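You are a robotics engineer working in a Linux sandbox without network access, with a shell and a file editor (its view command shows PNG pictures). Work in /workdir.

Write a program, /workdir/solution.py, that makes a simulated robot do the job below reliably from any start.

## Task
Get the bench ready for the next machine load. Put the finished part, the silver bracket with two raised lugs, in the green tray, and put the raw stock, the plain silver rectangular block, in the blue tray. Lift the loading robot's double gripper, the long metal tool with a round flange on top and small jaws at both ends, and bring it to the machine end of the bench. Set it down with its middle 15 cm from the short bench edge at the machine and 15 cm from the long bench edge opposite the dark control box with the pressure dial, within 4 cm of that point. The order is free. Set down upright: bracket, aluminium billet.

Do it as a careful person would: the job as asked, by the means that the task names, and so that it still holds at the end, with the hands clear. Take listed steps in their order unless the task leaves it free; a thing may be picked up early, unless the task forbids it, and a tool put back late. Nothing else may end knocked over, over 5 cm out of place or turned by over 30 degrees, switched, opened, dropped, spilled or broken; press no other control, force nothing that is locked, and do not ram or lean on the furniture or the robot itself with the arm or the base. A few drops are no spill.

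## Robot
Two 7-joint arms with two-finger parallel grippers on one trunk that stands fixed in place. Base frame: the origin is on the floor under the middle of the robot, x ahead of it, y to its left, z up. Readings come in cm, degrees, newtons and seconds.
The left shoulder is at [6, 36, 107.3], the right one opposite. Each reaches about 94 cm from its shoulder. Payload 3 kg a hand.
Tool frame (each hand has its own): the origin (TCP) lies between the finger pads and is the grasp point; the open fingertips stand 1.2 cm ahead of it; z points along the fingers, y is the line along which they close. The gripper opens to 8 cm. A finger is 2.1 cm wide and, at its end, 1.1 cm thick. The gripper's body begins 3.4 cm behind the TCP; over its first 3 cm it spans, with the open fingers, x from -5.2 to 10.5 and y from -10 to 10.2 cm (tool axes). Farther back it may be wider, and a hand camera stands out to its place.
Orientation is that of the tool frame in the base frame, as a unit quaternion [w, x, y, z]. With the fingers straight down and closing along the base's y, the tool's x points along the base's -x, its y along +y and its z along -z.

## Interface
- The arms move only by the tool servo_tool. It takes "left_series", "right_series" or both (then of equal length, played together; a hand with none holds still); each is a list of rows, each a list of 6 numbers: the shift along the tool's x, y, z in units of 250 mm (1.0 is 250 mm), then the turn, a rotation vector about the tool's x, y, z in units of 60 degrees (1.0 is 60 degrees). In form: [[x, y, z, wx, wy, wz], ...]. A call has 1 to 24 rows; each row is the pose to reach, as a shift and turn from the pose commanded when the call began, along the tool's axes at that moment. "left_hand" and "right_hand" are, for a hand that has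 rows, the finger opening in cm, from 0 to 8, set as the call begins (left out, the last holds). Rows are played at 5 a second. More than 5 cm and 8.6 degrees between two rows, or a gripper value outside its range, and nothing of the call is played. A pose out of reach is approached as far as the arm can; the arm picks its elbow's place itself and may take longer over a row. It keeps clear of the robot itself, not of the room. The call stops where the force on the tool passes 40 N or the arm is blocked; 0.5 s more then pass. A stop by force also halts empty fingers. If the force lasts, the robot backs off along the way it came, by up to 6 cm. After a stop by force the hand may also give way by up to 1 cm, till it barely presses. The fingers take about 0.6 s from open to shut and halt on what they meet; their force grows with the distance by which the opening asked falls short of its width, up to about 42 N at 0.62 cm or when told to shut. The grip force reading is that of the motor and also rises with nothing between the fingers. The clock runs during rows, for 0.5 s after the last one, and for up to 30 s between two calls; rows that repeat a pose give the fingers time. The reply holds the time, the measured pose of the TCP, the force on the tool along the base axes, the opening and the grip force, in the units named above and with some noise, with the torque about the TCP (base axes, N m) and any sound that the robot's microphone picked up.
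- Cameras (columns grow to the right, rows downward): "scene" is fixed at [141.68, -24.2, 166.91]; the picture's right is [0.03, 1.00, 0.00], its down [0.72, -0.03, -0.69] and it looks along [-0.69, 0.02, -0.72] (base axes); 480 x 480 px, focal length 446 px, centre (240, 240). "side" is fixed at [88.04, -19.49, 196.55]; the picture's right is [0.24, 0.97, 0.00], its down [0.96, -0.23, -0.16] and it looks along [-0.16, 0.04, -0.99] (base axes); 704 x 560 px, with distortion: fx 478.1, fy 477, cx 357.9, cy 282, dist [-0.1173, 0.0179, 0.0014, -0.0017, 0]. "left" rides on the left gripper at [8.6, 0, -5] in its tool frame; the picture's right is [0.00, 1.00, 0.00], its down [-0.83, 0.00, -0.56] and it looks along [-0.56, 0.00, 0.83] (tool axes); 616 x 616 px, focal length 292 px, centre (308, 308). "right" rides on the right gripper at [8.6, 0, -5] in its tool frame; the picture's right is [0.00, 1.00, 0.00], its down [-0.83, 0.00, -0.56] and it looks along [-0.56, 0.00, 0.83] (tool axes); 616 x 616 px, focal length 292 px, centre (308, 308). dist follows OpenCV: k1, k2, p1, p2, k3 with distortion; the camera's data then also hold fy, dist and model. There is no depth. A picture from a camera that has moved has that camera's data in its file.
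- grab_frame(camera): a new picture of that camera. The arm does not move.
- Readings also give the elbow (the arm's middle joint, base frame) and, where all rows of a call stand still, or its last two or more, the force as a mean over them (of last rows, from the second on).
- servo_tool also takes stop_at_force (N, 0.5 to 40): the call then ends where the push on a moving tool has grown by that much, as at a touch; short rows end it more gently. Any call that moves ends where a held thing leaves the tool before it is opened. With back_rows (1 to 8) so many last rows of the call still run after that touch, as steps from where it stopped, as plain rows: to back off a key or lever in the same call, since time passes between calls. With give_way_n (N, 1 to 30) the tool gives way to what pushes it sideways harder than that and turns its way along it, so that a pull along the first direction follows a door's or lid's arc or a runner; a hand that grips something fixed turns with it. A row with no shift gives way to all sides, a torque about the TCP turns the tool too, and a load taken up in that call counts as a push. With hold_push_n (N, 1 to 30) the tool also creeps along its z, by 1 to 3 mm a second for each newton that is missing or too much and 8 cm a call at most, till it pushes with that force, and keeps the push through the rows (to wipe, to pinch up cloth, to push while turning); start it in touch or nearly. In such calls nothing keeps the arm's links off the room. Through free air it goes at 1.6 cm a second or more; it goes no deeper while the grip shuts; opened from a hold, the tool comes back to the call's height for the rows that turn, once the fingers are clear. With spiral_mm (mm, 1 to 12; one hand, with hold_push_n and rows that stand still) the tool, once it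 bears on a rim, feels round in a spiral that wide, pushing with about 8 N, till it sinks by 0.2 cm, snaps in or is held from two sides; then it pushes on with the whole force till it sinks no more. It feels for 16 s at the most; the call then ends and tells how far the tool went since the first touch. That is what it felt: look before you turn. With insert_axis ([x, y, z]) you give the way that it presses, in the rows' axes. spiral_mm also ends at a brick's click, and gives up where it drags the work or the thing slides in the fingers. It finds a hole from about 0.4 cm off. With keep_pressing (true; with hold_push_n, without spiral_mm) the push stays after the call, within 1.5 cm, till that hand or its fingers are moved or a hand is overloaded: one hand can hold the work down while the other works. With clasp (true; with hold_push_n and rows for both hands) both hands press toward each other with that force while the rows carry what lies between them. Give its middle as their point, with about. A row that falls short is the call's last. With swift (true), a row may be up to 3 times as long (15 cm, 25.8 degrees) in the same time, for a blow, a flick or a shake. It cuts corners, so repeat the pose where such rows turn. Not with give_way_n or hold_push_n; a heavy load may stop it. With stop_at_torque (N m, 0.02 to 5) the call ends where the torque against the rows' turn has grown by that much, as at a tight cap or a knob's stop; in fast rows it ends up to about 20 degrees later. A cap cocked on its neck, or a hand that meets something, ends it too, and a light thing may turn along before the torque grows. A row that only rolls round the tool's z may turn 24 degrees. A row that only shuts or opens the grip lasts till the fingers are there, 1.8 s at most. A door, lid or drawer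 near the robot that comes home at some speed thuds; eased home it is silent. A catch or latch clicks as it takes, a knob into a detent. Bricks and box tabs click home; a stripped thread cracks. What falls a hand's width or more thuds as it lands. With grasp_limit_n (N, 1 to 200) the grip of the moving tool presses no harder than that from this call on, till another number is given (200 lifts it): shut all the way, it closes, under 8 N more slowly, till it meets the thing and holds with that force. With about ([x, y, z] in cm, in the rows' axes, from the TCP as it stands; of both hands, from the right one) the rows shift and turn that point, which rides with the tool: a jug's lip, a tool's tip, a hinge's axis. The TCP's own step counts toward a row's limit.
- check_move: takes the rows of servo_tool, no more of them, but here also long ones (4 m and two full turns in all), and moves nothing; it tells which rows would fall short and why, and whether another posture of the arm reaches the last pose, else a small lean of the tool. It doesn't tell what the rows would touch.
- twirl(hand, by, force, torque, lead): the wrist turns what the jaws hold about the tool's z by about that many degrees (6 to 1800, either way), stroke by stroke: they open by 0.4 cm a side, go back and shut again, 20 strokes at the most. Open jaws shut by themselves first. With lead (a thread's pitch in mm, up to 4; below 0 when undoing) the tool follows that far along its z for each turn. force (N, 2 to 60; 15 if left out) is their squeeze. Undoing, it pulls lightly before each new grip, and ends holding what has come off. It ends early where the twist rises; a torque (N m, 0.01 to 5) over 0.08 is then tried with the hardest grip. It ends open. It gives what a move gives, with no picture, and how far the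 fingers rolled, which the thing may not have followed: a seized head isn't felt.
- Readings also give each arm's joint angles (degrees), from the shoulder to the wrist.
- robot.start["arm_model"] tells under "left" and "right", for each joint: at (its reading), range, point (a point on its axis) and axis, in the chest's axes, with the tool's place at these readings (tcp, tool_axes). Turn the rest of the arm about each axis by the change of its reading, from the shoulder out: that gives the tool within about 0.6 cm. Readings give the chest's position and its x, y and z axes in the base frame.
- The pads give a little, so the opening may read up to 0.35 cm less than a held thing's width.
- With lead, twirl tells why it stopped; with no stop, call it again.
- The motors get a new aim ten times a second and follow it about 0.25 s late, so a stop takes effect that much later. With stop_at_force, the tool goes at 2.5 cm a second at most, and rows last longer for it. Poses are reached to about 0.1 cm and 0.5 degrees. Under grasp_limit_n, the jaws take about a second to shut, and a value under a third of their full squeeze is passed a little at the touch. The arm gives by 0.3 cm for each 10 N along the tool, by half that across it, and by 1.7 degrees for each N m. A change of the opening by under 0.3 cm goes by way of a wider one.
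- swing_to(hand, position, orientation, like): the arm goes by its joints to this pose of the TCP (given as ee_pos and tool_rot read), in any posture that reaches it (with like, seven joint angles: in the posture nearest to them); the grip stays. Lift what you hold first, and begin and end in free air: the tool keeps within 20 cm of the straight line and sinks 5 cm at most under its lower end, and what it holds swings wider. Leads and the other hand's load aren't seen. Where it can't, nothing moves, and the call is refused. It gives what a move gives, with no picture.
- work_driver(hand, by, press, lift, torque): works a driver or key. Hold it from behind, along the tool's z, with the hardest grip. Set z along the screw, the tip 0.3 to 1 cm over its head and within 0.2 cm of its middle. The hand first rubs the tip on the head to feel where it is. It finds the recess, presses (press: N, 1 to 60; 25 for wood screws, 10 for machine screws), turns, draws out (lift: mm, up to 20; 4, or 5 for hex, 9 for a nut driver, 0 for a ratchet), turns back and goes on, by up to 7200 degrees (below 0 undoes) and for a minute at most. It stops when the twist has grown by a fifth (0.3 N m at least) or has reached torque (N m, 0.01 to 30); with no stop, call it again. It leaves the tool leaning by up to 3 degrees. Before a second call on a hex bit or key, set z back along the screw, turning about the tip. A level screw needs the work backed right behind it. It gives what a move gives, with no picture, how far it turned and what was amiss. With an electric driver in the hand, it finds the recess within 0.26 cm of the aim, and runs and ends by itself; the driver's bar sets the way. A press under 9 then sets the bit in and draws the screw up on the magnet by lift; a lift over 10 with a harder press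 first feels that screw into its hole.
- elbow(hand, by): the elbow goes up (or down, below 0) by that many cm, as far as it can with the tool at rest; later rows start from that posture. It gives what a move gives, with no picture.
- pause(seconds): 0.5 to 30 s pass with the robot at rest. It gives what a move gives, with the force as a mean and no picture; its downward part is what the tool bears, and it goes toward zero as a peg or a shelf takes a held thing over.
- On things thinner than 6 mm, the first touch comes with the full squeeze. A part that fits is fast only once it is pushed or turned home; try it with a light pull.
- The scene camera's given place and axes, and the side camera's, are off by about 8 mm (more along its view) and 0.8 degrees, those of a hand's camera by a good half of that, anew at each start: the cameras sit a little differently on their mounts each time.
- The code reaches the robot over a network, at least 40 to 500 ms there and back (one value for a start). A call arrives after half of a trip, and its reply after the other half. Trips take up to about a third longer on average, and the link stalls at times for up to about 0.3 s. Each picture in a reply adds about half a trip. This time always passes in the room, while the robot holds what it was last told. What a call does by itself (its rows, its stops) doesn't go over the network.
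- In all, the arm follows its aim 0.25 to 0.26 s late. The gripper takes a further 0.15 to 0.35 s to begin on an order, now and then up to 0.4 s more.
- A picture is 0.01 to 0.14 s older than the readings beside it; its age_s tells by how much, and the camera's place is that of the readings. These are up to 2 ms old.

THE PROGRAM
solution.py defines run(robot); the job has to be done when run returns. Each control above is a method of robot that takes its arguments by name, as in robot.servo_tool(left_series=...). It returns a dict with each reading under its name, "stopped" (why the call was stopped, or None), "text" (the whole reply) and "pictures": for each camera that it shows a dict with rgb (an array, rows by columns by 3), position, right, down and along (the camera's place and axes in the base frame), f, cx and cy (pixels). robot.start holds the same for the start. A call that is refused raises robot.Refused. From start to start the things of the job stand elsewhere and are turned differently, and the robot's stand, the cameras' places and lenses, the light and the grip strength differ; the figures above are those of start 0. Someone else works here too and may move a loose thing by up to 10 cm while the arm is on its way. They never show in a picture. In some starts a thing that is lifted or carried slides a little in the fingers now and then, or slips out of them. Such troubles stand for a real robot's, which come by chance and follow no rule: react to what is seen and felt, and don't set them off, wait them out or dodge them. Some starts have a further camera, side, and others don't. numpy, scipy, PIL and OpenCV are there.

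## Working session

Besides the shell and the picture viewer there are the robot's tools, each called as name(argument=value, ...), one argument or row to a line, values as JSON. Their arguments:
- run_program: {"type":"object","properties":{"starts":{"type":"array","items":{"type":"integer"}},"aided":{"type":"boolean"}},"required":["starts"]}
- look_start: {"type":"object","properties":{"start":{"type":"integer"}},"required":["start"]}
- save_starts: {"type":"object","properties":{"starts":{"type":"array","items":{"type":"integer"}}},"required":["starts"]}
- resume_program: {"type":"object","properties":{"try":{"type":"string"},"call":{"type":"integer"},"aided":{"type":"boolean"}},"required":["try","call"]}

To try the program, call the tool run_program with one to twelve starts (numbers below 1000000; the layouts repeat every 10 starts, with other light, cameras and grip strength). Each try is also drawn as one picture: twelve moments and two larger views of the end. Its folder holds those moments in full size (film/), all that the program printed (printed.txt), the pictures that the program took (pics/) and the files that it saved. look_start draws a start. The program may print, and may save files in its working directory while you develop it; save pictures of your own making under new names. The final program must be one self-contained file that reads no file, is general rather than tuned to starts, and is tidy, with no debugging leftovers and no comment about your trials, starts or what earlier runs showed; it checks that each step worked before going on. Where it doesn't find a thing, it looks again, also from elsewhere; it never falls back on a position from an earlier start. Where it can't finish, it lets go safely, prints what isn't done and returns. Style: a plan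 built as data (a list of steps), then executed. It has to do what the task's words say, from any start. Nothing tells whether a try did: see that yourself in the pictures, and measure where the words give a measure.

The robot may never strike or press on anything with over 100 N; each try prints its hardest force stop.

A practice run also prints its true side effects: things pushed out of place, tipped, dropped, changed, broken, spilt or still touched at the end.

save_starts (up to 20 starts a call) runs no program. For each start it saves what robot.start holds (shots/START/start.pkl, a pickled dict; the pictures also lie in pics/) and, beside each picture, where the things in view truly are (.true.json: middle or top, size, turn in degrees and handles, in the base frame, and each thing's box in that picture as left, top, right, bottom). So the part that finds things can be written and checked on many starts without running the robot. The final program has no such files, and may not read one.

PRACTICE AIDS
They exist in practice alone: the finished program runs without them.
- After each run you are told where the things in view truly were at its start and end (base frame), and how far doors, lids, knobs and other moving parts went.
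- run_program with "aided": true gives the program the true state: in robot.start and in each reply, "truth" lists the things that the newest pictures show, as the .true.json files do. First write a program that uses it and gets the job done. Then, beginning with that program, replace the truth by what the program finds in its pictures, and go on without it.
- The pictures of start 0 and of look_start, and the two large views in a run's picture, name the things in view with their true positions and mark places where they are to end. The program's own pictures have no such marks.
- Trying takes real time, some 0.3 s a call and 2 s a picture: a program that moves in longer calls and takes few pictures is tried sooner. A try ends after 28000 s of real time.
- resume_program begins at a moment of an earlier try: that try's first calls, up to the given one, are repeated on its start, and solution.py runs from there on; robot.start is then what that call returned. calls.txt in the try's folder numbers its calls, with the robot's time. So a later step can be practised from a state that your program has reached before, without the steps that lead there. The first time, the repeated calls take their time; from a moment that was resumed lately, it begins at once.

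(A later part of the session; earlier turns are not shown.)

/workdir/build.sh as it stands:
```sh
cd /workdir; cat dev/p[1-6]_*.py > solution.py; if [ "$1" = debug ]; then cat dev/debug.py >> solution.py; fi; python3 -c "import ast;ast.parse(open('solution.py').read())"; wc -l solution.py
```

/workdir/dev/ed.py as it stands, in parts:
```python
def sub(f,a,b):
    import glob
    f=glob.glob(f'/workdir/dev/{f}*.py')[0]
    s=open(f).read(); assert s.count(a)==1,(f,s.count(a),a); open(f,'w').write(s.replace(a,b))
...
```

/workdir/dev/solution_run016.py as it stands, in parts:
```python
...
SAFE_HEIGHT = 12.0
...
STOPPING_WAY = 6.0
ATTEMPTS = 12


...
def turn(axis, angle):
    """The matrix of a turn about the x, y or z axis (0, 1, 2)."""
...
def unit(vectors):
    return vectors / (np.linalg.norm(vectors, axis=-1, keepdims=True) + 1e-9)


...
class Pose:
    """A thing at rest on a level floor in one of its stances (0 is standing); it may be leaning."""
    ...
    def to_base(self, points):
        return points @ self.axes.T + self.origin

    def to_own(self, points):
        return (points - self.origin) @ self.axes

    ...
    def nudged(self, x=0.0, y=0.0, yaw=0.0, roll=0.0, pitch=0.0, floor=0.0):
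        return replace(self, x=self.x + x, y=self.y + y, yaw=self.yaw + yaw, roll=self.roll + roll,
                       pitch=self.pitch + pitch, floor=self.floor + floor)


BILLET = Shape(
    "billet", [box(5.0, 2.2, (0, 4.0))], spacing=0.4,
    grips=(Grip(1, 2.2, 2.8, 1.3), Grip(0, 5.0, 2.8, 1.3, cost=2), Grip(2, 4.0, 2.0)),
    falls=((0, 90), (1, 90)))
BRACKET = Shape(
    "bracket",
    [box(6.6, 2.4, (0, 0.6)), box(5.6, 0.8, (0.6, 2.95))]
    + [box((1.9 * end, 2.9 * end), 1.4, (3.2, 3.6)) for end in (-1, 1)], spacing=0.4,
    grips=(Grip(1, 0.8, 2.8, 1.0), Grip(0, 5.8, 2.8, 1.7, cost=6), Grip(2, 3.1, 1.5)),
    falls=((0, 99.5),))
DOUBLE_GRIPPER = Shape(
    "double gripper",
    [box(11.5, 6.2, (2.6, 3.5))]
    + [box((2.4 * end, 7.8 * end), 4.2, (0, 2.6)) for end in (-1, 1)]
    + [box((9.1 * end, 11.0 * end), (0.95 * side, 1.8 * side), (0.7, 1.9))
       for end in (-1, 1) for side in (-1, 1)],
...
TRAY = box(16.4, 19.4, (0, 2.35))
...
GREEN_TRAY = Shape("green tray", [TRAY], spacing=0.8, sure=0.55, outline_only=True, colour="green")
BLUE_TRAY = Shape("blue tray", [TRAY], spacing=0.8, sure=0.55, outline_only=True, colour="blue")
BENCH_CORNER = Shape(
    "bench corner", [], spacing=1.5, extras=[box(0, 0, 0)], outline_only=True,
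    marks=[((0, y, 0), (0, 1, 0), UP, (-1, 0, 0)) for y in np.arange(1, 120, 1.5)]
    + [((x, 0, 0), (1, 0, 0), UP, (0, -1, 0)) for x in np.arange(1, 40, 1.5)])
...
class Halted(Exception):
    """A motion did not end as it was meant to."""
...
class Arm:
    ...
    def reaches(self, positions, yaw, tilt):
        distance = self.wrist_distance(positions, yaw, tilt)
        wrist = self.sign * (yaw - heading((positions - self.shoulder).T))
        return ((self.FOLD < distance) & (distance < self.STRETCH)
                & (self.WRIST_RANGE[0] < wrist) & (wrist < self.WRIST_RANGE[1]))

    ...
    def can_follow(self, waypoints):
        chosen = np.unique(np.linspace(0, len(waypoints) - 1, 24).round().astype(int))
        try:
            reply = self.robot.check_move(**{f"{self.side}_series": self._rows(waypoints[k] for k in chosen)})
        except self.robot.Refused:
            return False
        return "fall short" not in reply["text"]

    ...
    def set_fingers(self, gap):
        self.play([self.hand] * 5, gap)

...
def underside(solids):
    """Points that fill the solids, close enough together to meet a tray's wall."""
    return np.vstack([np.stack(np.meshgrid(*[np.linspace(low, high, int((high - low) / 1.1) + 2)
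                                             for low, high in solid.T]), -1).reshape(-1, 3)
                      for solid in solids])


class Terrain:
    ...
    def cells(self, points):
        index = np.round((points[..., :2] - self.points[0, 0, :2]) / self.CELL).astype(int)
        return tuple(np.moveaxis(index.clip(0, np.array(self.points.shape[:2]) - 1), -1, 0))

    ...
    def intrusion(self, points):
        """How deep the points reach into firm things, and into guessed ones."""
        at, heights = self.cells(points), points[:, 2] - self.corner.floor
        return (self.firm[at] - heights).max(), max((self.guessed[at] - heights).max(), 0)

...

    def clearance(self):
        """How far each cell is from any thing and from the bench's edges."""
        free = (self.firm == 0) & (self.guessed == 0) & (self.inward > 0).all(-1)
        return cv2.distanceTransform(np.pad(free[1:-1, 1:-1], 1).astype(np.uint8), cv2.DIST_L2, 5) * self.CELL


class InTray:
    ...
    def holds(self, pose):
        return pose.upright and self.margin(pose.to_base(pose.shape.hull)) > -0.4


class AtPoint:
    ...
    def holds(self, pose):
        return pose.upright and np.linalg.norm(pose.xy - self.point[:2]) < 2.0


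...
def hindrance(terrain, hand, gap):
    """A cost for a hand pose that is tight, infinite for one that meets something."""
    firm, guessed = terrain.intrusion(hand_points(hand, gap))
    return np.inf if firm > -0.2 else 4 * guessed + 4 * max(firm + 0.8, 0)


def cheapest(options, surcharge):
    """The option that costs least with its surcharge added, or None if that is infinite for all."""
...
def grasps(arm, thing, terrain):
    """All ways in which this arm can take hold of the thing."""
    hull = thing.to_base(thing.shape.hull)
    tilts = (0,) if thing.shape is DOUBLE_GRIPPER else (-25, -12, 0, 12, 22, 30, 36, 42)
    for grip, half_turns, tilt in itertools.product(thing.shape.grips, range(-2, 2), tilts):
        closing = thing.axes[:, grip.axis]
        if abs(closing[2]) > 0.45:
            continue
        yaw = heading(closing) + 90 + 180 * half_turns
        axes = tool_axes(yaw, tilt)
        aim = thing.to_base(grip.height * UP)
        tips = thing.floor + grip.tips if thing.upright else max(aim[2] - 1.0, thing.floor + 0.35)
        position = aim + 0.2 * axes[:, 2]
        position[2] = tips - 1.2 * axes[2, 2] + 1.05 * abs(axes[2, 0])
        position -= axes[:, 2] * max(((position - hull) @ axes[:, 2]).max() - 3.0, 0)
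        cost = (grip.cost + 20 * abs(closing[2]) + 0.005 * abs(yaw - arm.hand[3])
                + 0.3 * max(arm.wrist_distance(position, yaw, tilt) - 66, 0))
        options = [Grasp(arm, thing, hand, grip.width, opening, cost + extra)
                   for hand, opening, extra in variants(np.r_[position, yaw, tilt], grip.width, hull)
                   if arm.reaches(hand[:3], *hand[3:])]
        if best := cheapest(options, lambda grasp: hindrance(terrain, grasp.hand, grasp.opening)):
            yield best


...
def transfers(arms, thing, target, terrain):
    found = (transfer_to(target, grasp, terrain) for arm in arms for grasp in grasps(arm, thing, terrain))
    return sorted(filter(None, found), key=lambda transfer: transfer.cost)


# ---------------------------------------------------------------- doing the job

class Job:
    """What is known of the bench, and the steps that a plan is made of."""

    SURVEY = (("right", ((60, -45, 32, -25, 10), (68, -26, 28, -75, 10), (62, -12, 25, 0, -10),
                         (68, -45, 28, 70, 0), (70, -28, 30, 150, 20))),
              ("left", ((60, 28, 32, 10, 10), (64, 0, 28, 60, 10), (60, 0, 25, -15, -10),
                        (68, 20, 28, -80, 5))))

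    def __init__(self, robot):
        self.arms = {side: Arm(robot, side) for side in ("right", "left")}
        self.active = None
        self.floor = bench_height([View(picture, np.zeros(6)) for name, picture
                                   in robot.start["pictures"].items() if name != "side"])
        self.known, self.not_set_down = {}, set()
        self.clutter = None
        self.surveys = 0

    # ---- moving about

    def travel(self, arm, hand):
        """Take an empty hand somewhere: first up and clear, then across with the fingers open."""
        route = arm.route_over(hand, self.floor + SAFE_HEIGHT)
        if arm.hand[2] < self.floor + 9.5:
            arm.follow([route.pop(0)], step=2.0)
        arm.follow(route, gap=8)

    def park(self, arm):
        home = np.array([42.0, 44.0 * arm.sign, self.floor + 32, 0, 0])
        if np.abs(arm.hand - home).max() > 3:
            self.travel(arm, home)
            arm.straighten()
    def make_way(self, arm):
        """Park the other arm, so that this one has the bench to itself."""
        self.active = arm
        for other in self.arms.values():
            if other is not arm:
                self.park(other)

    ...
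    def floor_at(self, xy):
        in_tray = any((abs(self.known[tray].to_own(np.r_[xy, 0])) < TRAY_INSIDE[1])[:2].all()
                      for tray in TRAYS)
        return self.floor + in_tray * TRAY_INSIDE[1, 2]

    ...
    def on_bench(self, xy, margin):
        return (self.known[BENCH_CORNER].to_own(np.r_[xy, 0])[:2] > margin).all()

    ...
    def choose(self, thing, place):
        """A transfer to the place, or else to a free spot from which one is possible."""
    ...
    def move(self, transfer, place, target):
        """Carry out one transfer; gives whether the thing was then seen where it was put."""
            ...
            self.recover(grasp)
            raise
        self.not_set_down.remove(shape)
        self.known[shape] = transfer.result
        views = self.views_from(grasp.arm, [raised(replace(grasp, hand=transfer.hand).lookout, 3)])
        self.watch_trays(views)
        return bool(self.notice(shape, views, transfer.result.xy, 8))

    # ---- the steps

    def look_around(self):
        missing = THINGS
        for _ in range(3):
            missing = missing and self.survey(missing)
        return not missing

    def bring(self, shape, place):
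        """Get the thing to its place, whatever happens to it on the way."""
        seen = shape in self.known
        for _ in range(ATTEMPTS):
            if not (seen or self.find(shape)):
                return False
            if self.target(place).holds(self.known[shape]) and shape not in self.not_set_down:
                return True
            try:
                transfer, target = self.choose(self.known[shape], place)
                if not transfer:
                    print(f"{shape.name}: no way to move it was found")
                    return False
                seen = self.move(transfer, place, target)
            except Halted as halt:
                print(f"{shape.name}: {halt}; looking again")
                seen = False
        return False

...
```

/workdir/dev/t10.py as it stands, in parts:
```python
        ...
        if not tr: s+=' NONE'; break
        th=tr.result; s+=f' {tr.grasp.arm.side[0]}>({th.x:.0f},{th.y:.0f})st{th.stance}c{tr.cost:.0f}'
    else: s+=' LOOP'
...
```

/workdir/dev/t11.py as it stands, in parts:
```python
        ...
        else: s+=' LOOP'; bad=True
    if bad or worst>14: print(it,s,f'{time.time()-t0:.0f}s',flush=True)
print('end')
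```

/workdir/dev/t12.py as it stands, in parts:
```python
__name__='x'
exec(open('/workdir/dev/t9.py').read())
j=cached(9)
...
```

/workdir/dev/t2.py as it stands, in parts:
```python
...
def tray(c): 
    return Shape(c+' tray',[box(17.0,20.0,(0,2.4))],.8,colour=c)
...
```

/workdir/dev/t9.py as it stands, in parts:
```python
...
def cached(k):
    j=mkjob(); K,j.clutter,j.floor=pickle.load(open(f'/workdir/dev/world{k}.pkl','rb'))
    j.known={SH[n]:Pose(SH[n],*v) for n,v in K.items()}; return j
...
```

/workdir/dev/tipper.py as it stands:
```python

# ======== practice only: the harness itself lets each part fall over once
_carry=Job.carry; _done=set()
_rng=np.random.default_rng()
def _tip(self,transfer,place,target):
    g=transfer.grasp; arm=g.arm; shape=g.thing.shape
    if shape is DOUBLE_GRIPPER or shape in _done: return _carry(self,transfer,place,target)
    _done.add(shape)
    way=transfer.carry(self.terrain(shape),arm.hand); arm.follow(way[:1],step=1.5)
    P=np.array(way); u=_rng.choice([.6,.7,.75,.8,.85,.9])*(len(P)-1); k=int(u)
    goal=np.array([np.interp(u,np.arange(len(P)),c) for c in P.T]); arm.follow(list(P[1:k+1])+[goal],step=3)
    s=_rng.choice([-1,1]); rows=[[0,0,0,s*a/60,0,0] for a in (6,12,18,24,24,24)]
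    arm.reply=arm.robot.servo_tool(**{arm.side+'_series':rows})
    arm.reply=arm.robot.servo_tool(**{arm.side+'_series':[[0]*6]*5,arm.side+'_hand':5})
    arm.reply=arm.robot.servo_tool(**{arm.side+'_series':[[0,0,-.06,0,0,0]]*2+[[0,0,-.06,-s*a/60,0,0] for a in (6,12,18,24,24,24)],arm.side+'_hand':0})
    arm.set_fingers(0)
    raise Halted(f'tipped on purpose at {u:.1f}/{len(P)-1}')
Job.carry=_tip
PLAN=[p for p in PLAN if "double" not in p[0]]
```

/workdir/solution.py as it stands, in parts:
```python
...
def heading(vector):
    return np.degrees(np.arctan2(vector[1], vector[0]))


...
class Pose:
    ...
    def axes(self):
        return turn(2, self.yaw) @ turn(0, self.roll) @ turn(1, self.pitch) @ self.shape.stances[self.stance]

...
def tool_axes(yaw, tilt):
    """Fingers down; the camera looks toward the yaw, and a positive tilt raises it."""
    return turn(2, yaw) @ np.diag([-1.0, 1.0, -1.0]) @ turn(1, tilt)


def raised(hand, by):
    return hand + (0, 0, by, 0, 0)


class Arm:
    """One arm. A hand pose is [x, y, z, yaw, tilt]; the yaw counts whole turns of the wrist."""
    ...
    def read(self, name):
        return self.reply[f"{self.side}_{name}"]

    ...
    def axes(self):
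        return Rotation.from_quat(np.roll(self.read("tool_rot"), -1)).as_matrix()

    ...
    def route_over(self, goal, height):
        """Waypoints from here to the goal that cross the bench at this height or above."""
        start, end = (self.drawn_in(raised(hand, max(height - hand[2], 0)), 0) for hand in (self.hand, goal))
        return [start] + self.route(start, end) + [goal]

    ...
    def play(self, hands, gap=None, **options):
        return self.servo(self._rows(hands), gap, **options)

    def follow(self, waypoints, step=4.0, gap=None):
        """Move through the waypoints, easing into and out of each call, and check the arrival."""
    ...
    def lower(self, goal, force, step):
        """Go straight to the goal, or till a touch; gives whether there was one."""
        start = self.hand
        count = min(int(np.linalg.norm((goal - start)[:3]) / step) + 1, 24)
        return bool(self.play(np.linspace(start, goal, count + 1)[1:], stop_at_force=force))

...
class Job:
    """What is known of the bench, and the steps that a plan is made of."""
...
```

```bash
cd /workdir && cat dev/p3_vision.py
```

```text
# ---------------------------------------------------------------- pictures

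WRIST = box(9, 9, (-27, -12))


def hand_solids(gap):
    """The hand in its tool frame: body, mounting block and camera, then the fingers."""
    half = gap / 2
    return [box(4.8, 20.4, (-8, -3.4)), box((-5.2, -2.4), 4, (-8, -3.4)),
            box((6.8, 10.5), 4.4, (-8, -3.8))] + [
        box(width, (side * (half + inner), side * (half + outer)), span) for side in (-1, 1)
        for width, inner, outer, span in ((2.1, 0, 1.1, (-0.4, 1.2)), (2.4, 0.2, 1.9, (-1.8, -0.4)),
                                          (2.8, 0.8, 2.6, (-3.4, -1.8)))]


class View:
    """One picture, with its edges and the correction of its camera's mount."""

    BINS = 12

    def __init__(self, picture, mount, hidden=()):
        self.rgb, self.mount = np.asarray(picture["rgb"]), mount
        self.given_axes = np.array([picture["right"], picture["down"], picture["along"]]).T
        self.given_eye = np.array(picture["position"], float)
        self.focus = np.array([picture["f"], picture.get("fy", picture["f"])])
        self.centre = np.array([picture["cx"], picture["cy"]]) - 0.5
        if np.any(picture.get("dist")):
            lens = np.vstack([np.c_[np.diag(self.focus), self.centre], UP])
            self.rgb = cv2.undistort(self.rgb, lens, np.array(picture["dist"], float))
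        blocked = np.zeros(self.rgb.shape[:2], np.uint8)
        for points in hidden:
            cv2.fillConvexPoly(blocked, self.outline(points), 1)
        blocked = cv2.dilate(blocked, np.ones((3, 3)), iterations=14 * bool(len(hidden)))
        self.clear = np.pad(blocked[2:-2, 2:-2] == 0, 2)

    @property
    def eye(self):
        return self.given_eye + self.given_axes @ self.mount[:3]

    def project(self, points):
        x, y, z = np.radians(self.mount[3:])
        local = (points - self.eye) @ (self.given_axes @ [[1, -z, y], [z, 1, -x], [-y, x, 1]])
        return local[..., :2] / np.maximum(local[..., 2:], 0.3) * self.focus + self.centre

    def outline(self, points):
        return cv2.convexHull(np.round(self.project(points)).astype(np.int32))

    def pixel(self, points):
        """Row and column of each point; those out of view fall on the picture's border."""
        uv = np.clip(self.project(points) + 0.5, 0, np.array(self.clear.shape[::-1]) - 1).astype(int)
        return uv[..., 1], uv[..., 0]

    def normals(self, points, tangents):
        along = unit(self.project(points + 0.1 * tangents) - self.project(points))
        return along[..., ::-1] * (1, -1)

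    def pixel_size(self, point):
        return np.linalg.norm(point - self.eye) / self.focus[0]

    def edges_of(self, pose):
        """The edge points of a thing's model that this view should show, in the thing's frame."""
        shape = pose.shape
        shown = shape.showing(pose.to_own(self.eye)) & self.clear[self.pixel(pose.to_base(shape.points))]
        points = shape.points[shown]
        return points, self.normals(pose.to_base(points), shape.tangents[shown] @ pose.axes.T)

    @cached_property
    def tints(self):
        """What kind of surface each pixel shows."""
        hue, saturation, value = cv2.split(cv2.cvtColor(cv2.blur(self.rgb, (3, 3)), cv2.COLOR_RGB2HSV))
        vivid, grey = (saturation > 75) & (value > 30), (saturation < 60) & (value > 75)
        green, blue = vivid & (hue > 45) & (hue < 88), vivid & (hue > 98) & (hue < 125)
        edges = np.zeros(grey.shape, np.uint8)
        edges[tuple(self.edgels[0].T[::-1])] = 255
        smooth = cv2.blur(edges, (9, 9)) < 15
        edgy = (cv2.blur(edges, (21, 21)) > 10) & (cv2.blur(grey * np.uint8(255), (21, 21)) > 60)
        return {"green": green, "blue": blue, "saturation": saturation, "edgy": edgy,
                "bare": smooth & grey, "plain": smooth & grey | green | blue}

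    @cached_property
    def slopes(self):
        """The brightness gradient at sharp edges; that of soft shadows is left out."""
        light = np.log(cv2.cvtColor(self.rgb, cv2.COLOR_RGB2GRAY).astype(np.float32) + 40)
        fine, broad = (np.dstack([cv2.Sobel(cv2.GaussianBlur(light, (0, 0), blur), -1, *order) / 8
                                  for order in ((1, 0), (0, 1))]) for blur in (0.8, 3.5))
        normal, size = unit(fine), np.linalg.norm(fine, axis=2)
        sharp = np.clip(size - np.maximum((broad * normal).sum(2), 0), 0, None)
        noise = max(np.percentile(size[self.clear], 20), 0.0013)
        return (normal * (sharp * self.clear / noise)[..., None]).astype(np.float32)

    def cross_sections(self, points, normals, reach):
        """How strong an edge that runs the model's way is, at steps across each model edge."""
        steps = np.arange(-reach, reach + 0.1, 0.5)
        along = normals[:, ::-1] * (1, -1)
        uv = self.project(points)[:, None] + normals[:, None] * steps[:, None]
        slopes = np.mean([cv2.remap(self.slopes, (uv + shift * along[:, None]).astype(np.float32),
                                    None, cv2.INTER_LINEAR) for shift in (-1.5, 0, 1.5)], 0)
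        across, aslant = (abs((slopes * way[:, None]).sum(2)) for way in (normals, along))
        strength = np.clip(across - 1.5 * aslant, 0, None)
        peak = (strength[:, 1:-1] >= strength[:, :-2]) & (strength[:, 1:-1] > strength[:, 2:])
        return steps[1:-1], strength[:, 1:-1] * peak

    @cached_property
    def edgels(self):
        size = np.linalg.norm(self.slopes, axis=2)
        steep = cv2.split((self.slopes * 30).clip(-20000, 20000).astype(np.int16))
        ridges = cv2.Canny(*steep, 90, 180, L2gradient=True) > 0
        rows, columns = np.nonzero(ridges & (size > 0.15 * cv2.dilate(size, np.ones((11, 11)))))
        return np.c_[columns, rows], self.slopes[rows, columns]

    def bin_of(self, normals):
        return np.round(heading(np.moveaxis(normals, -1, 0)) * self.BINS / 180).astype(int) % self.BINS

    def nearness(self, floor):
        """Per edge direction: how much nearer each pixel is to an edge than its surroundings."""
        if not hasattr(self, "_nearness"):
            spread = 0.3 * self.focus[0] / max(1.1 * (self.eye[2] - floor), 12)
            uv, normals = self.edgels
            layers = []
            for k in range(self.BINS):
                u, v = uv[abs(wrap(heading(normals.T) - k * 180 / self.BINS, 180)) < 15].astype(int).T
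                empty = np.ones(self.clear.shape, np.uint8)
                empty[v, u] = 0
                near = np.exp(-0.5 * (cv2.distanceTransform(empty, cv2.DIST_L2, 3).clip(0, 40) / spread) ** 2)
                layers.append((near - cv2.blur(near, (int(10 * spread) | 1,) * 2)) * self.clear)
            self._nearness = np.array(layers, np.float16)
        return self._nearness


# ---------------------------------------------------------------- fitting models to pictures

def pull(pose, view, reach):
    """Model points, the edge pixels near them and the normals along which they should meet."""
    points, normals = view.edges_of(pose)
    if len(points) < 8:
        return points[:0], normals[:0], normals[:0]
    steps, strength = view.cross_sections(pose.to_base(points), normals, reach)
    offsets = steps[(strength * np.exp(-1.5 * (steps / reach) ** 2)).argmax(1)]
    targets = view.project(pose.to_base(points)) + normals * offsets[:, None]
    good = strength.max(1) > 4
    return points[good], targets[good], normals[good]


def align(sightings, reaches, mounts=()):
    """Fit each (pose, views) to the edges; given the cameras' mounts, fit them and the floor too."""
    shared = 6 * len(mounts) + 1 if len(mounts) else 0
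    freedom = 5 if all(pose.leaning for pose, _ in sightings) else 3
    pairs = [(k, view) for k, (_, views) in enumerate(sightings) for view in views]

    def apply(values):
        for k, mount in enumerate(mounts):
            mount[:] = values[1 + 6 * k:7 + 6 * k]
        return [pose.nudged(*shift, floor=values[0] if shared else 0.0)
                for (pose, _), shift in zip(sightings, values[shared:].reshape(-1, freedom))]

    def residuals(values):
        poses = apply(values)
        errors = np.concatenate([((view.project(poses[k].to_base(points)) - targets) * normals).sum(1)
                                 for (k, view), (points, targets, normals) in zip(pairs, pulls)])
        damped = np.sign(errors) * reach / 3 * np.sqrt(np.log1p((errors * 3 / reach) ** 2))
        return np.concatenate([damped, MOUNT_STIFFNESS * values[1:shared], 0.1 * values])

    values = np.concatenate([np.zeros(min(shared, 1)), *mounts, np.zeros(freedom * len(sightings))])
    for reach in reaches:
        poses = apply(values)
        pulls = [pull(poses[k], view, reach) for k, view in pairs]
        values = least_squares(residuals, values, max_nfev=4).x
    return apply(values)


def fitted(pose, views, slack=0.6):
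    """The pose moved onto the edges that lie within so many cm of it, with its agreement."""
    first = min(slack / min(view.pixel_size(pose.origin) for view in views), 16)
    pose, = align([(pose, views)], [reach for reach in (first, first / 1.7) if reach > 6] + [5, 3])
    return replace(pose, score=agreement(pose, views))


def agreement(pose, views):
    """How far the model's edges lie on edges in the pictures, and explain the edges there."""
    shape = pose.shape
    found, expected, explained, present = 0.0, 0.1 * len(shape.points), 0.0, 1.0
    for view in views:
        points, normals = view.edges_of(pose)
        if len(points) < 8:
            continue
        points, size = pose.to_base(points), view.pixel_size(pose.origin)
        weight, slack = min(0.12 / size, 1.0) ** 2, 0.8 + 0.08 / size
        steps, strength = view.cross_sections(points, normals, slack + 1)
        found += weight * sureness(strength[:, abs(steps) <= slack].max(1), 4).sum()
        expected += weight * len(points)
        area, drawn = np.zeros((2,) + view.clear.shape, np.uint8)
        cv2.fillConvexPoly(area, view.outline(pose.to_base(shape.points)), 1)
        along = normals[:, ::-1] * (1, -1) * shape.spacing / size / 2
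        strokes = view.project(points)[:, None] + np.stack([along, -along], 1)
        cv2.polylines(drawn, np.round(strokes).astype(np.int32), False, 1, int(2 * slack))
        (columns, rows), slopes = view.edgels[0].T, np.linalg.norm(view.edgels[1], axis=1)
        within = cv2.dilate(area, np.ones((7, 7)))[rows, columns] * sureness(slopes, 12) * size
        explained += weight * within @ drawn[rows, columns]
        present += weight * within.sum()
    return found / expected * (1.0 if shape.outline_only else np.sqrt(explained / present))


def sureness(strength, half):
    return strength ** 2 / (strength ** 2 + half ** 2)


def alike(a, b, distance, angle):
    return (a.stance == b.stance and np.linalg.norm(a.xy - b.xy) < distance
            and abs(wrap(a.yaw - b.yaw, 180)) < angle)


def best_few(poses, count, distance, angle):
    """The best-scoring poses that differ from each other."""
    kept = []
    for pose in sorted(poses, key=lambda pose: -pose.score):
        if len(kept) < count and not any(alike(pose, other, distance, angle) for other in kept):
            kept.append(pose)
    return kept


def tint_map(views, tint, points):
    """The tint of each point as a mean over the views that show it, and their number."""
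    looks = [(view.tints[tint][at] * view.clear[at], view.clear[at])
             for view in views for at in [view.pixel(points)]]
    tinted, seen = np.sum(looks, 0, dtype=np.float32)
    return tinted / np.maximum(seen, 1), seen


def workspace(cell, height):
    return grid(*(np.arange(*span, cell) for span in WORKSPACE), height)


def bench_height(views):
    """Roughly the bench's height: the level at which the views agree on the coloured things."""
    def accord(height):
        votes = np.array([np.prod(tint_map(views, tint, workspace(1.0, height)), 0)
                          for tint in ("green", "blue")])
        return (votes * (votes - 1)).sum() / (votes.sum() + 1)
    return max(np.arange(65.0, 105.0), key=accord) - 1.5


def find_tray(shape, views, floor):
    """The most deeply coloured tray-sized patch of the tray's hue with none of that around it."""
    points, offsets = workspace(0.5, floor + TRAY[1, 2]), grid(*[np.arange(-16, 16.1, 0.5)] * 2)
    tinted, seen = tint_map(views, shape.colour, points)
    depth = cv2.blur(tint_map(views, "saturation", points)[0] ** 2 * tinted, (41, 41))
    evidence = np.where(seen > 0, 2 * tinted - 1, 0)
    candidates = []
    for yaw in range(0, 180, 6):
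        beyond = (abs(offsets @ turn(2, yaw)) - TRAY[1])[..., :2].max(-1)
        inside, around = beyond < 0, (beyond > 0.6) & (beyond < 2.2)
        score = (cv2.filter2D(evidence, -1, inside / inside.sum(), borderType=cv2.BORDER_CONSTANT)
                 - cv2.filter2D(tinted ** 4, -1, 2 * around / around.sum()))
        at = np.unravel_index((score * depth).argmax(), score.shape)
        candidates.append((score[at] * depth[at], Pose(shape, *points[at][:2], yaw, floor, score=score[at])))
    _, best = max(candidates, key=lambda candidate: candidate[0])
    return best if best.score > 0.3 else None


def find_corner(views, floor, inside):
    """The bench's corner at the machine end, found outward from a point on the bench."""
    def border(start, along, span, outward):
        steps = np.arange(0, 70, 0.25)
        points = start + steps[:, None, None] * outward + np.arange(*span, 2)[:, None] * along
        support, seen = np.zeros((2,) + points.shape[:2])
        for view in views:
            at = view.pixel(points)
            support += view.nearness(floor)[(view.bin_of(view.normals(points, along)), *at)]
            seen += view.clear[at]
        line = support.sum(1) / (seen.sum(1) + 0.5 * points.shape[1])
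        bare = tint_map(views, "bare", points)[0].mean(1)
        scores = [line[k] * bare[k - 16:k - 4].mean() - 0.5 * line[max(k - 40, 0):k - 4].max()
                  for k in range(16, len(steps))]
        return max(scores), start + steps[16 + np.argmax(scores)] * outward

    start = np.array([*inside, floor])
    long_score, on_edge, yaw = max(
        ((*border(start, turn(2, yaw)[:, 1], (-10, 60), -turn(2, yaw)[:, 0]), yaw)
         for yaw in np.arange(-12.0, 12.1)), key=lambda trial: trial[0])
    axes = turn(2, yaw)
    short_score, corner = border(on_edge, axes[:, 0], (1, 40), -axes[:, 1])
    score = min(long_score, short_score)
    return Pose(BENCH_CORNER, *corner[:2], yaw, floor, score=score) if score > 0.1 else None


def search(shape, views, tiles, attitudes):
    """The best pose of a metal thing for each attitude and yaw in each tile (x, y, floor)."""
    step = 0.6 if shape is DOUBLE_GRIPPER else 0.4
    shifts = grid(*[np.arange(step - TILE, TILE, 2 * step) / 2] * 2)
    candidates = []
    for tile, (stance, roll, pitch) in itertools.product(np.array(tiles), attitudes):
        nearest = sorted((view for view in views if view.clear[view.pixel(tile)]),
                         key=lambda view: view.pixel_size(tile))[:3]
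        period = 180 if stance == 0 or shape is BILLET else 360
        for yaw in range(0, period, 6 if shape is DOUBLE_GRIPPER else 12):
            pose = Pose(shape, *tile[:2], yaw, tile[2], stance, roll, pitch)
            total, count = np.zeros(shifts.shape[:2]), 0.2 * len(shape.points)
            for view in nearest:
                points, normals = view.edges_of(pose)
                at = view.pixel(pose.to_base(points) + shifts[:, :, None])
                near = view.nearness(tile[2])[(view.bin_of(normals), *at)].sum(-1, dtype=float)
                total += (near + cv2.dilate(near, np.ones((3, 3)))) / 2
                count += len(points)
            x, y, _ = shifts.reshape(-1, 3)[total.argmax()]
            candidates.append(replace(pose.nudged(x, y), score=total.max() / count))
    return candidates


def loneliness(pose, views):
    """1 for a thing with a plain floor all around it, less amid other things."""
    hull = pose.shape.hull @ pose.shape.stances[pose.stance].T
    radii = np.ptp(hull, axis=0) / 2 + 3.0
    ring = np.array([turn(2, angle)[:, 0] * radii for angle in range(0, 360, 10)])
    plain, _ = tint_map(views, "plain", ring @ turn(2, pose.yaw).T + (*pose.xy, pose.floor))
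    return 0.4 + 0.6 * (plain > 0.3).mean()


def colourful(pose, views):
    """How much of a thing's place shows the colour of a tray."""
    points = pose.to_base(0.6 * pose.shape.points + 0.4 * pose.shape.points.mean(0))
    return sum(tint_map(views, tray.colour, points)[0].mean() for tray in TRAYS)


def fallen_from(before, pose):
    """Tell a plain block's top by how far it has rolled from where it stood."""
    if before.stance:
        toward_top = before.axes[:2, 2]
    else:
        across = before.axes[:2, 2 - pose.stance]
        rolled = across @ (pose.xy - before.xy)
        toward_top = across * rolled * (1 if abs(rolled) < 2.4 * (3.1, 4.5)[pose.stance - 1] else -1)
    return pose.nudged(yaw=180 * (pose.axes[:2, 2] @ toward_top < 0))


def busy_tiles(views, floor, least):
    """Middles of the tiles in which most views show so many cm² of something grey with edges."""
    points = workspace(1.0, floor + 2)
    busy, seen = tint_map(views, "edgy", points)
    marks = points[(busy > 0.6) & (seen >= min(2, len(views)))][:, :2]
    tiles, counts = np.unique(np.round(marks / TILE) * TILE, axis=0, return_counts=True)
    return tiles[counts >= least]
```

```bash
cd /workdir && tail -8 runs/016_start59/calls.txt && cat dev/p[1-4]_*.py > solution.py && cat >> solution.py <<'E'

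def run(robot):
    arm=Arm(robot,'right')
    def truth():
        r=robot.grab_frame(camera='scene')
        T={t['name']:t for t in r['truth']}
        for n in ('aluminium billet','tray'):
            if n in T: print('   ',n,{k:T[n].get(k) for k in ('centre','top','yaw','tilt')})
        return T
    T=truth()
    xy=np.array(T['aluminium billet']['centre'][:2])
    for force,way,tilt,extra in ((5,(3,0.5),30,{}),(3,(0,3),36,{}),(8,(-3,-3),36,{})):
        yaw=heading(xy-arm.shoulder[:2]); axes=tool_axes(yaw,tilt)
        low=np.array([-1.05,0,1.2]) if (axes@[-1.05,0,0])[2]<0 else np.array([1.05,0,1.2])
        hand=np.r_[np.r_[xy,87.6]-axes@low,yaw,tilt]
        arm.follow(arm.route_over(raised(hand,3),95),gap=0)
        print('touch',arm.lower(raised(hand,-0.8),3,0.2),arm.hand.round(2),hand.round(2),arm.read('ft_force'))
        s=arm.hand
        st=arm.play([s]*4+list(np.linspace(s,s+np.r_[way,0,0,0],12))+[s+np.r_[way,0,0,0]]*2,hold_push_n=force,**extra)
        print(st,arm.hand.round(2),arm.read('ft_force'),arm.reply['text'][-200:])
        arm.follow([raised(arm.hand,4)],step=1.5)
        arm.follow(arm.route_over(np.array([60,-45,115,0,0.]),95))
        T=truth(); xy=np.array(T['aluminium billet']['centre'][:2])
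E
```

```text
103 266.0 s servo_tool
104 266.2 s grab_frame
105 276.1 s servo_tool
106 276.3 s grab_frame
107 279.4 s servo_tool
108 279.6 s grab_frame
109 292.2 s servo_tool
110 293.5 s swing_to
```

resume_program(
  try="016_start59",
  call=110,
  aided=true,
)

```text
start 59: the program crashed; ended at 295 s after 2 calls; force stops 0; side effects: billet was dropped, not set down; picture: runs/017_start59/film.png
truly, at the start (base frame, cm): clamped bracket middle [63.1, 25.4, 86.8], turned -169.0 degrees; out tray top [85.0, -12.0, 85.4], turned 180.0 degrees; aluminium billet middle [70.9, -16.5, 87.0], turned 98.0 degrees; tray top [95.8, -51.2, 85.4], turned -56.0 degrees; double gripper middle [63.3, -30.3, 87.3], turned -133.0 degrees; loading bench top top [84.0, 0.0, 85.0], turned -180.0 degrees; second gripper left jaw middle [56.9, -37.4, 86.3], slid to 0.0 (shut 0.0, open 0.5); second gripper right jaw middle [59.0, -39.3, 86.3], slid to 0.0 (shut 0.0, open 0.5); first gripper left jaw middle [69.8, -23.3, 86.3], slid to 0.0 (shut 0.0, open 0.5); first gripper right jaw middle [71.9, -25.2, 86.3], slid to 0.0 (shut 0.0, open 0.5); chip brush middle [80.5, 11.2, 85.8], turned -90.0 degrees; finished parts tray middle [85.0, -12.0, 86.2], turned 180.0 degrees
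truly, at the end (base frame, cm): clamped bracket middle [82.8, -13.8, 87.2], turned 178.0 degrees; out tray top [85.0, -11.9, 85.4], turned 180.0 degrees; aluminium billet middle [91.1, -51.8, 87.4], turned 149.0 degrees; tray top [96.0, -51.3, 85.4], turned -56.0 degrees; double gripper middle [61.9, -54.6, 87.3], turned -132.0 degrees; loading bench top top [84.0, 0.0, 85.0], turned -180.0 degrees; first gripper right jaw middle [70.5, -49.4, 86.3], slid to 0.0 (shut 0.0, open 0.5); first gripper left jaw middle [68.4, -47.5, 86.3], slid to 0.0 (shut 0.0, open 0.5); second gripper right jaw middle [57.7, -63.6, 86.3], slid to 0.0 (shut 0.0, open 0.5); second gripper left jaw middle [55.5, -61.7, 86.3], slid to 0.0 (shut 0.0, open 0.5); blank parts tray middle [96.0, -51.3, 86.2], turned -56.0 degrees; clamp lever middle [111.4, -40.2, 92.5], turned to 60.0 degrees (shut 0.0, open 60.0); finished parts tray middle [85.0, -11.9, 86.2], turned 180.0 degrees; level button middle [111.5, -28.8, 90.3], slid to -0.0 (shut 0.0, open 0.4)
truly, parts that move: second gripper left jaw slides from 0 (shut) to 5 (open) mm: 0 at the start, 0 to 0 on the way, 0 at the end; second gripper right jaw slides from 0 (shut) to 5 (open) mm: 0 at the start, 0 to 0 on the way, 0 at the end; first gripper left jaw slides from 0 (shut) to 5 (open) mm: 0 at the start, 0 to 0 on the way, 0 at the end; first gripper right jaw slides from 0 (shut) to 5 (open) mm: 0 at the start, 0 to 0 on the way, 0 at the end; gauge lift lever turns from 0 (shut) to 55 (open) degrees: -0 at the start, -0 to -0 on the way, -0 at the end; gauge plunger slides from 0 (shut) to 25 (open) mm: -0 at the start, -0 to -0 on the way, -0 at the end; air valve turns from 0 (shut) to 90 (open) degrees: 90 at the start,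 90 to 90 on the way, 90 at the end; load tilt button slides from 0 (shut) to 4 (open) mm: -0 at the start, -0 to -0 on the way, -0 at the end
    aluminium billet {'centre': [91.1, -51.8, 87.4], 'top': None, 'yaw': 149.0, 'tilt': 0}
    tray {'centre': None, 'top': [96.0, -51.3, 85.4], 'yaw': -56.0, 'tilt': None}
Traceback (most recent call last):
  File "solution.py", line 753, in run
    arm.follow(arm.route_over(raised(hand,3),95),gap=0)
    ~~~~~~~~~~^^^^^^^^^^^^^^^^^^^^^^^^^^^^^^^^^^^^^^^^^
  File "solution.py", line 681, in follow
    raise Halted("the hand fell short")
<run_path>.Halted: the hand fell short
```

```bash
cd /workdir && export OMP_NUM_THREADS=1 OPENBLAS_NUM_THREADS=1 && cat dev/ed.py && cat > /tmp/e.py <<'E'
import sys; sys.path.insert(0,'dev'); from ed import *
sub('p5','''    def clearance(self):
        """How far each cell is from any thing and from the bench's edges."""
        free = (self.firm == 0) & (self.guessed == 0) & (self.inward > 0).all(-1)
''','''    def clearance(self, level=0.0):
        """How far each cell is from any thing above this level and from the bench's edges."""
        free = (self.firm <= level) & (self.guessed == 0) & (self.inward > 0).all(-1)
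''')
sub('p5','''    tilts = (0,) if thing.shape is DOUBLE_GRIPPER else (-25, -12, 0, 12, 22, 30, 36, 42)
''','''    tilts = (0,) if thing.shape is DOUBLE_GRIPPER else TILTS
''')
sub('p1','''ATTEMPTS = 12
''','''TILTS = (-25, -12, 0, 12, 22, 30, 36, 42)
ATTEMPTS = 12
''')
sub('p5','''    return sorted(filter(None, found), key=lambda transfer: transfer.cost)

''','''    return sorted(filter(None, found), key=lambda transfer: transfer.cost)


@dataclass(frozen=True)
class Slide:
    arm: Arm
    hand: np.ndarray
    end: np.ndarray
    result: Pose
    cost: float


def slides(arms, thing, terrain):
    """Ways to draw a fallen thing into the open with the shut fingertips on top of it."""
    body = thing.to_base(underside(thing.shape.solids))
    top = np.r_[thing.xy, body[np.linalg.norm(body[:, :2] - thing.xy, axis=1) < 1.8, 2].max()]
    touches = [(arm, np.r_[top - tool_axes(yaw, tilt) @ (-1.05 * np.sign(tilt), 0, 1.2), yaw, tilt])
               for arm, wrist, tilt in itertools.product(arms, range(-180, 91, 30), TILTS)
               for yaw in [heading(top - arm.shoulder) + arm.sign * wrist]]
    room, found = terrain.clearance(level=1.0), []
    for angle, length in itertools.product(range(0, 360, 30), (3, 5)):
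        way = length * turn(2, angle)[:, 0]
        result = replace(thing.nudged(*way[:2]), roll=0.0, pitch=0.0)
        if max(max(terrain.intrusion(body + share * way)) for share in (0.5, 1)) > 0.1:
            continue
        cost = 0.1 * length - min(room[terrain.cells(result.xy)], 7)
        options = [Slide(arm, hand, end, result, cost + 0.03 * abs(hand[4]) + 0.005 * abs(hand[3] - arm.hand[3])
                         + 0.1 * np.linalg.norm(result.xy - arm.shoulder[:2]))
                   for arm, hand in touches for end in [hand + np.r_[way, 0, 0]]
                   if arm.reaches(np.array([hand[:3], end[:3]]), *hand[3:]).all()]
        found.append(cheapest(options, lambda slide: hindrance(terrain, slide.hand, 0)
                              + hindrance(terrain, slide.end, 0)))
    return sorted(filter(None, found), key=lambda slide: slide.cost)

''')
sub('p6','''    # ---- the steps
''','''    def draw_out(self, thing):
        """Slide a fallen thing to where the fingers get round it; gives whether there was a way."""
        terrain, arms = self.terrain(thing.shape), self.arms.values()
        for slide in slides(arms, thing, terrain)[:8]:
            arm, above = slide.arm, raised(slide.hand, 4)
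            if not any(grasp for other in arms for grasp in grasps(other, slide.result, terrain)):
                continue
            self.make_way(arm)
            if not arm.can_follow(arm.route_over(above, self.floor + SAFE_HEIGHT) + [slide.hand, slide.end]):
                continue
            self.travel(arm, above)
            arm.set_fingers(0)
            if not arm.lower(raised(slide.hand, -1.3), force=3, step=0.25):
                raise Halted("the fingers did not meet it")
            path = np.linspace(arm.hand, arm.hand + slide.end - slide.hand, 16)
            arm.play([path[0]] * 4 + list(path), hold_push_n=5)
            arm.follow([raised(arm.hand, 4)], step=1.5)
            self.known[thing.shape] = slide.result
            return True
        return False

    # ---- the steps
''')
sub('p6','''                transfer, target = self.choose(self.known[shape], place)
                if not transfer:
                    print(f"{shape.name}: no way to move it was found")
                    return False
                seen = self.move(transfer, place, target)
''','''                thing = self.known[shape]
                transfer, target = self.choose(thing, place)
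                if not transfer and (thing.upright or not self.draw_out(thing)):
                    print(f"{shape.name}: no way to move it was found")
                    return False
                seen = transfer and self.move(transfer, place, target)
''')
E
python3 /tmp/e.py && cat > dev/t13.py <<'E'
__name__='x'
exec(open('/workdir/dev/t9.py').read())
rng=np.random.default_rng(int(sys.argv[1]))
for it in range(int(sys.argv[2])):
    k=rng.integers(10); j=cached(k); shape,place=((BILLET,BLUE_TRAY),(BRACKET,GREEN_TRAY))[rng.integers(2)]
    c=j.known[BENCH_CORNER]; j.known[DOUBLE_GRIPPER]=replace(j.known[DOUBLE_GRIPPER],x=c.x+15,y=c.y+15)
    T=j.terrain(shape); tray=j.known[place]
    while True:
        xy=tray.xy+rng.uniform(-14,14,2)
        if (xy-tray.xy)@unit(j.known[shape].xy-tray.xy)<-3: continue
        th=Pose(shape,*xy,rng.uniform(0,360),j.floor_at(xy),1)
        P=th.to_base(underside(shape.solids)); b=(abs(tray.to_own(P))-TRAY[1])[:,:2].max(1)
        if not ((b<-.3).all() or (b>0).all()): continue
        f,g=T.intrusion(P[(b<-1.5)|(b>1.5)]) if ((b<-1.5)|(b>1.5)).any() else (0,0)
        if f<.1 and g<.1 and j.on_bench(xy,3): break
    s=f'{k} {shape.name} {"in" if b[0]<0 else "out"} st{th.stance} ({th.x:.0f},{th.y:.0f}) {th.yaw:.0f}:'; t0=time.time()
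    for n in range(7):
        j.known[shape]=th
        if j.target(place).holds(th): break
        tr,tg=j.choose(th,place)
        if not tr:
            arms=j.arms.values(); S=slides(arms,th,T)
            sl=next((x for x in S[:8] if any(g for o in arms for g in grasps(o,x.result,T))),None)
            if not sl: s+=f' NONE({len(S)})'; break
            th=sl.result; s+=f' SLIDE({th.x:.0f},{th.y:.0f}) tilt {sl.hand[4]:.0f}'; continue
        th=tr.result; s+=f' {tr.grasp.arm.side[0]}>({th.x:.0f},{th.y:.0f})st{th.stance}c{tr.cost:.0f}'
    else: s+=' LOOP'
    print(s,f'{time.time()-t0:.0f}s',flush=True)
E
nproc; for s in 1 2 3 4; do timeout 520 python3 dev/t13.py $s 40 > /tmp/mc$s.txt 2>&1 & done; wait; cat /tmp/mc[1-4].txt | wc -l; grep -h -E "SLIDE|NONE|LOOP|Error" /tmp/mc[1-4].txt
```

```text
def sub(f,a,b):
    import glob
    f=glob.glob(f'/workdir/dev/{f}*.py')[0]
    s=open(f).read(); assert s.count(a)==1,(f,s.count(a),a); open(f,'w').write(s.replace(a,b))
def between(f,a,b,new):
    import glob
    f=glob.glob(f'/workdir/dev/{f}*.py')[0]
    s=open(f).read(); assert s.count(a)==1,(f,s.count(a),a); i=s.index(a); j=s.index(b,i); open(f,'w').write(s[:i]+new+s[j:])
1
160
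4 bracket out st1 (95,-13) 54: NONE(0) 1s
0 billet out st1 (96,-42) 298: SLIDE(94,-38) tilt 42 r>(69,-36)st0c37 r>(88,-55)st0c3 4s
2 billet in st1 (89,-53) 315: SLIDE(91,-49) tilt -25 r>(69,-39)st1c41 r>(63,-39)st0c10 r>(88,-48)st0c3 12s
9 billet in st1 (99,-48) 12: NONE(0) 1s
1 bracket in st1 (83,-6) 111: SLIDE(85,-10) tilt -12 r>(63,-18)st1c48 r>(60,-18)st0c18 r>(84,-13)st0c2 25s
4 bracket in st1 (80,-29) 192: SLIDE(84,-27) tilt 0 r>(63,-36)st1c42 r>(63,-36)st0c18 r>(83,-27)st0c1 18s
7 billet in st1 (98,-39) 47: NONE(0) 1s
0 billet out st1 (101,-42) 325: NONE(0) 1s
0 billet out st1 (91,-42) 84: SLIDE(91,-37) tilt -25 r>(75,-36)st1c43 r>(72,-36)st0c11 r>(89,-53)st0c2 12s
8 billet in st1 (102,-46) 68: NONE(0) 1s
8 billet in st1 (97,-48) 348: NONE(0) 1s
6 billet out st1 (99,-37) 21: NONE(0) 1s
6 billet out st1 (99,-39) 286: NONE(0) 1s
1 bracket out st1 (96,-7) 74: NONE(0) 1s
4 billet out st1 (100,-42) 88: NONE(0) 1s
3 bracket out st1 (97,-4) 96: NONE(0) 1s
2 billet in st1 (92,-43) 178: SLIDE(90,-48) tilt -25 r>(66,-36)st1c43 r>(66,-36)st0c10 r>(89,-49)st0c2 12s
5 bracket out st1 (94,-9) 5: NONE(0) 1s
1 billet out st1 (98,-39) 356: NONE(0) 1s
9 billet in st1 (102,-50) 228: NONE(0) 1s
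6 billet out st1 (100,-42) 47: NONE(0) 1s
3 bracket in st1 (91,-12) 47: SLIDE(90,-15) tilt 36 r>(69,-15)st1c64 r>(69,-15)st0c18 r>(89,-17)st0c2 17s
2 billet out st1 (100,-35) 304: NONE(0) 1s
6 bracket out st1 (90,-4) 265: SLIDE(90,-1) tilt 42 r>(66,-6)st0c48 r>(89,-15)st0c4 5s
6 bracket in st1 (97,-12) 105: NONE(0) 1s
2 billet out st1 (99,-38) 37: NONE(0) 1s
2 bracket out st1 (95,-14) 218: NONE(0) 1s
5 bracket out st1 (95,-9) 255: NONE(0) 1s
0 billet in st1 (95,-51) 38: SLIDE(90,-54) tilt 42 r>(72,-39)st1c44 r>(72,-39)st0c10 r>(90,-53)st0c2 12s
8 billet in st1 (97,-47) 318: NONE(0) 1s
1 billet out st1 (95,-42) 346: SLIDE(95,-37) tilt 36 r>(69,-33)st1c42 r>(69,-33)st0c10 r>(85,-52)st0c1 11s
1 bracket in st1 (89,-7) 127: SLIDE(84,-10) tilt 30 r>(63,-18)st1c46 r>(60,-18)st0c18 r>(84,-14)st0c2 24s
0 billet out st1 (91,-42) 327: SLIDE(91,-37) tilt -25 r>(72,-39)st1c39 r>(72,-39)st0c10 r>(89,-53)st0c2 12s
7 billet in st1 (96,-36) 280: SLIDE(96,-39) tilt 42 SLIDE(96,-42) tilt 42 r>(72,-39)st1c58 r>(72,-39)st0c10 r>(94,-42)st0c5 13s
8 billet in st1 (98,-47) 226: NONE(0) 1s
0 billet out st1 (91,-41) 325: SLIDE(89,-37) tilt -25 r>(72,-39)st1c38 r>(72,-39)st0c10 r>(90,-53)st0c2 12s
5 billet in st1 (93,-44) 222: SLIDE(88,-47) tilt -25 r>(66,-45)st1c41 r>(66,-45)st0c10 r>(87,-43)st0c2 13s
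0 bracket out st1 (91,-7) 296: NONE(0) 1s
0 billet in st1 (95,-54) 41: SLIDE(92,-54) tilt 42 r>(69,-39)st1c45 r>(63,-36)st0c10 r>(89,-53)st0c3 12s
6 billet out st1 (94,-39) 228: SLIDE(94,-34) tilt 36 r>(72,-30)st1c58 r>(72,-30)st0c10 r>(83,-49)st0c1 12s
2 bracket out st1 (96,-13) 30: NONE(0) 1s
1 bracket out st1 (96,1) 264: NONE(0) 1s
6 bracket out st1 (91,-4) 156: NONE(0) 1s
4 bracket out st1 (98,-14) 21: NONE(0) 1s
6 billet in st1 (93,-47) 243: SLIDE(88,-50) tilt 30 r>(72,-33)st1c41 r>(72,-33)st0c11 r>(86,-50)st0c1 7s
5 billet in st1 (93,-43) 119: SLIDE(88,-46) tilt -25 r>(66,-45)st1c42 r>(66,-45)st0c10 r>(86,-45)st0c2 6s
```

```bash
cd /workdir && cat > dev/slider.py <<'E'

_choose=Job.choose; _slid=set()
def _ch(self,thing,place):
    if not thing.upright and thing.shape not in _slid:
        _slid.add(thing.shape); return None,None
    return _choose(self,thing,place)
Job.choose=_ch
_play=Arm.play
def _pl(self,hands,gap=None,**o):
    h0=self.hand; r=_play(self,hands,gap,**o)
    if 'hold_push_n' in o: print('  SLIDE',h0.round(1),'->',self.hand.round(1),'asked',np.round(hands[-1],1),self.read('ft_force'),r)
    return r
Arm.play=_pl
E
sh build.sh debug && cat dev/tipper.py dev/slider.py >> solution.py
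```

```text
1518 solution.py
```

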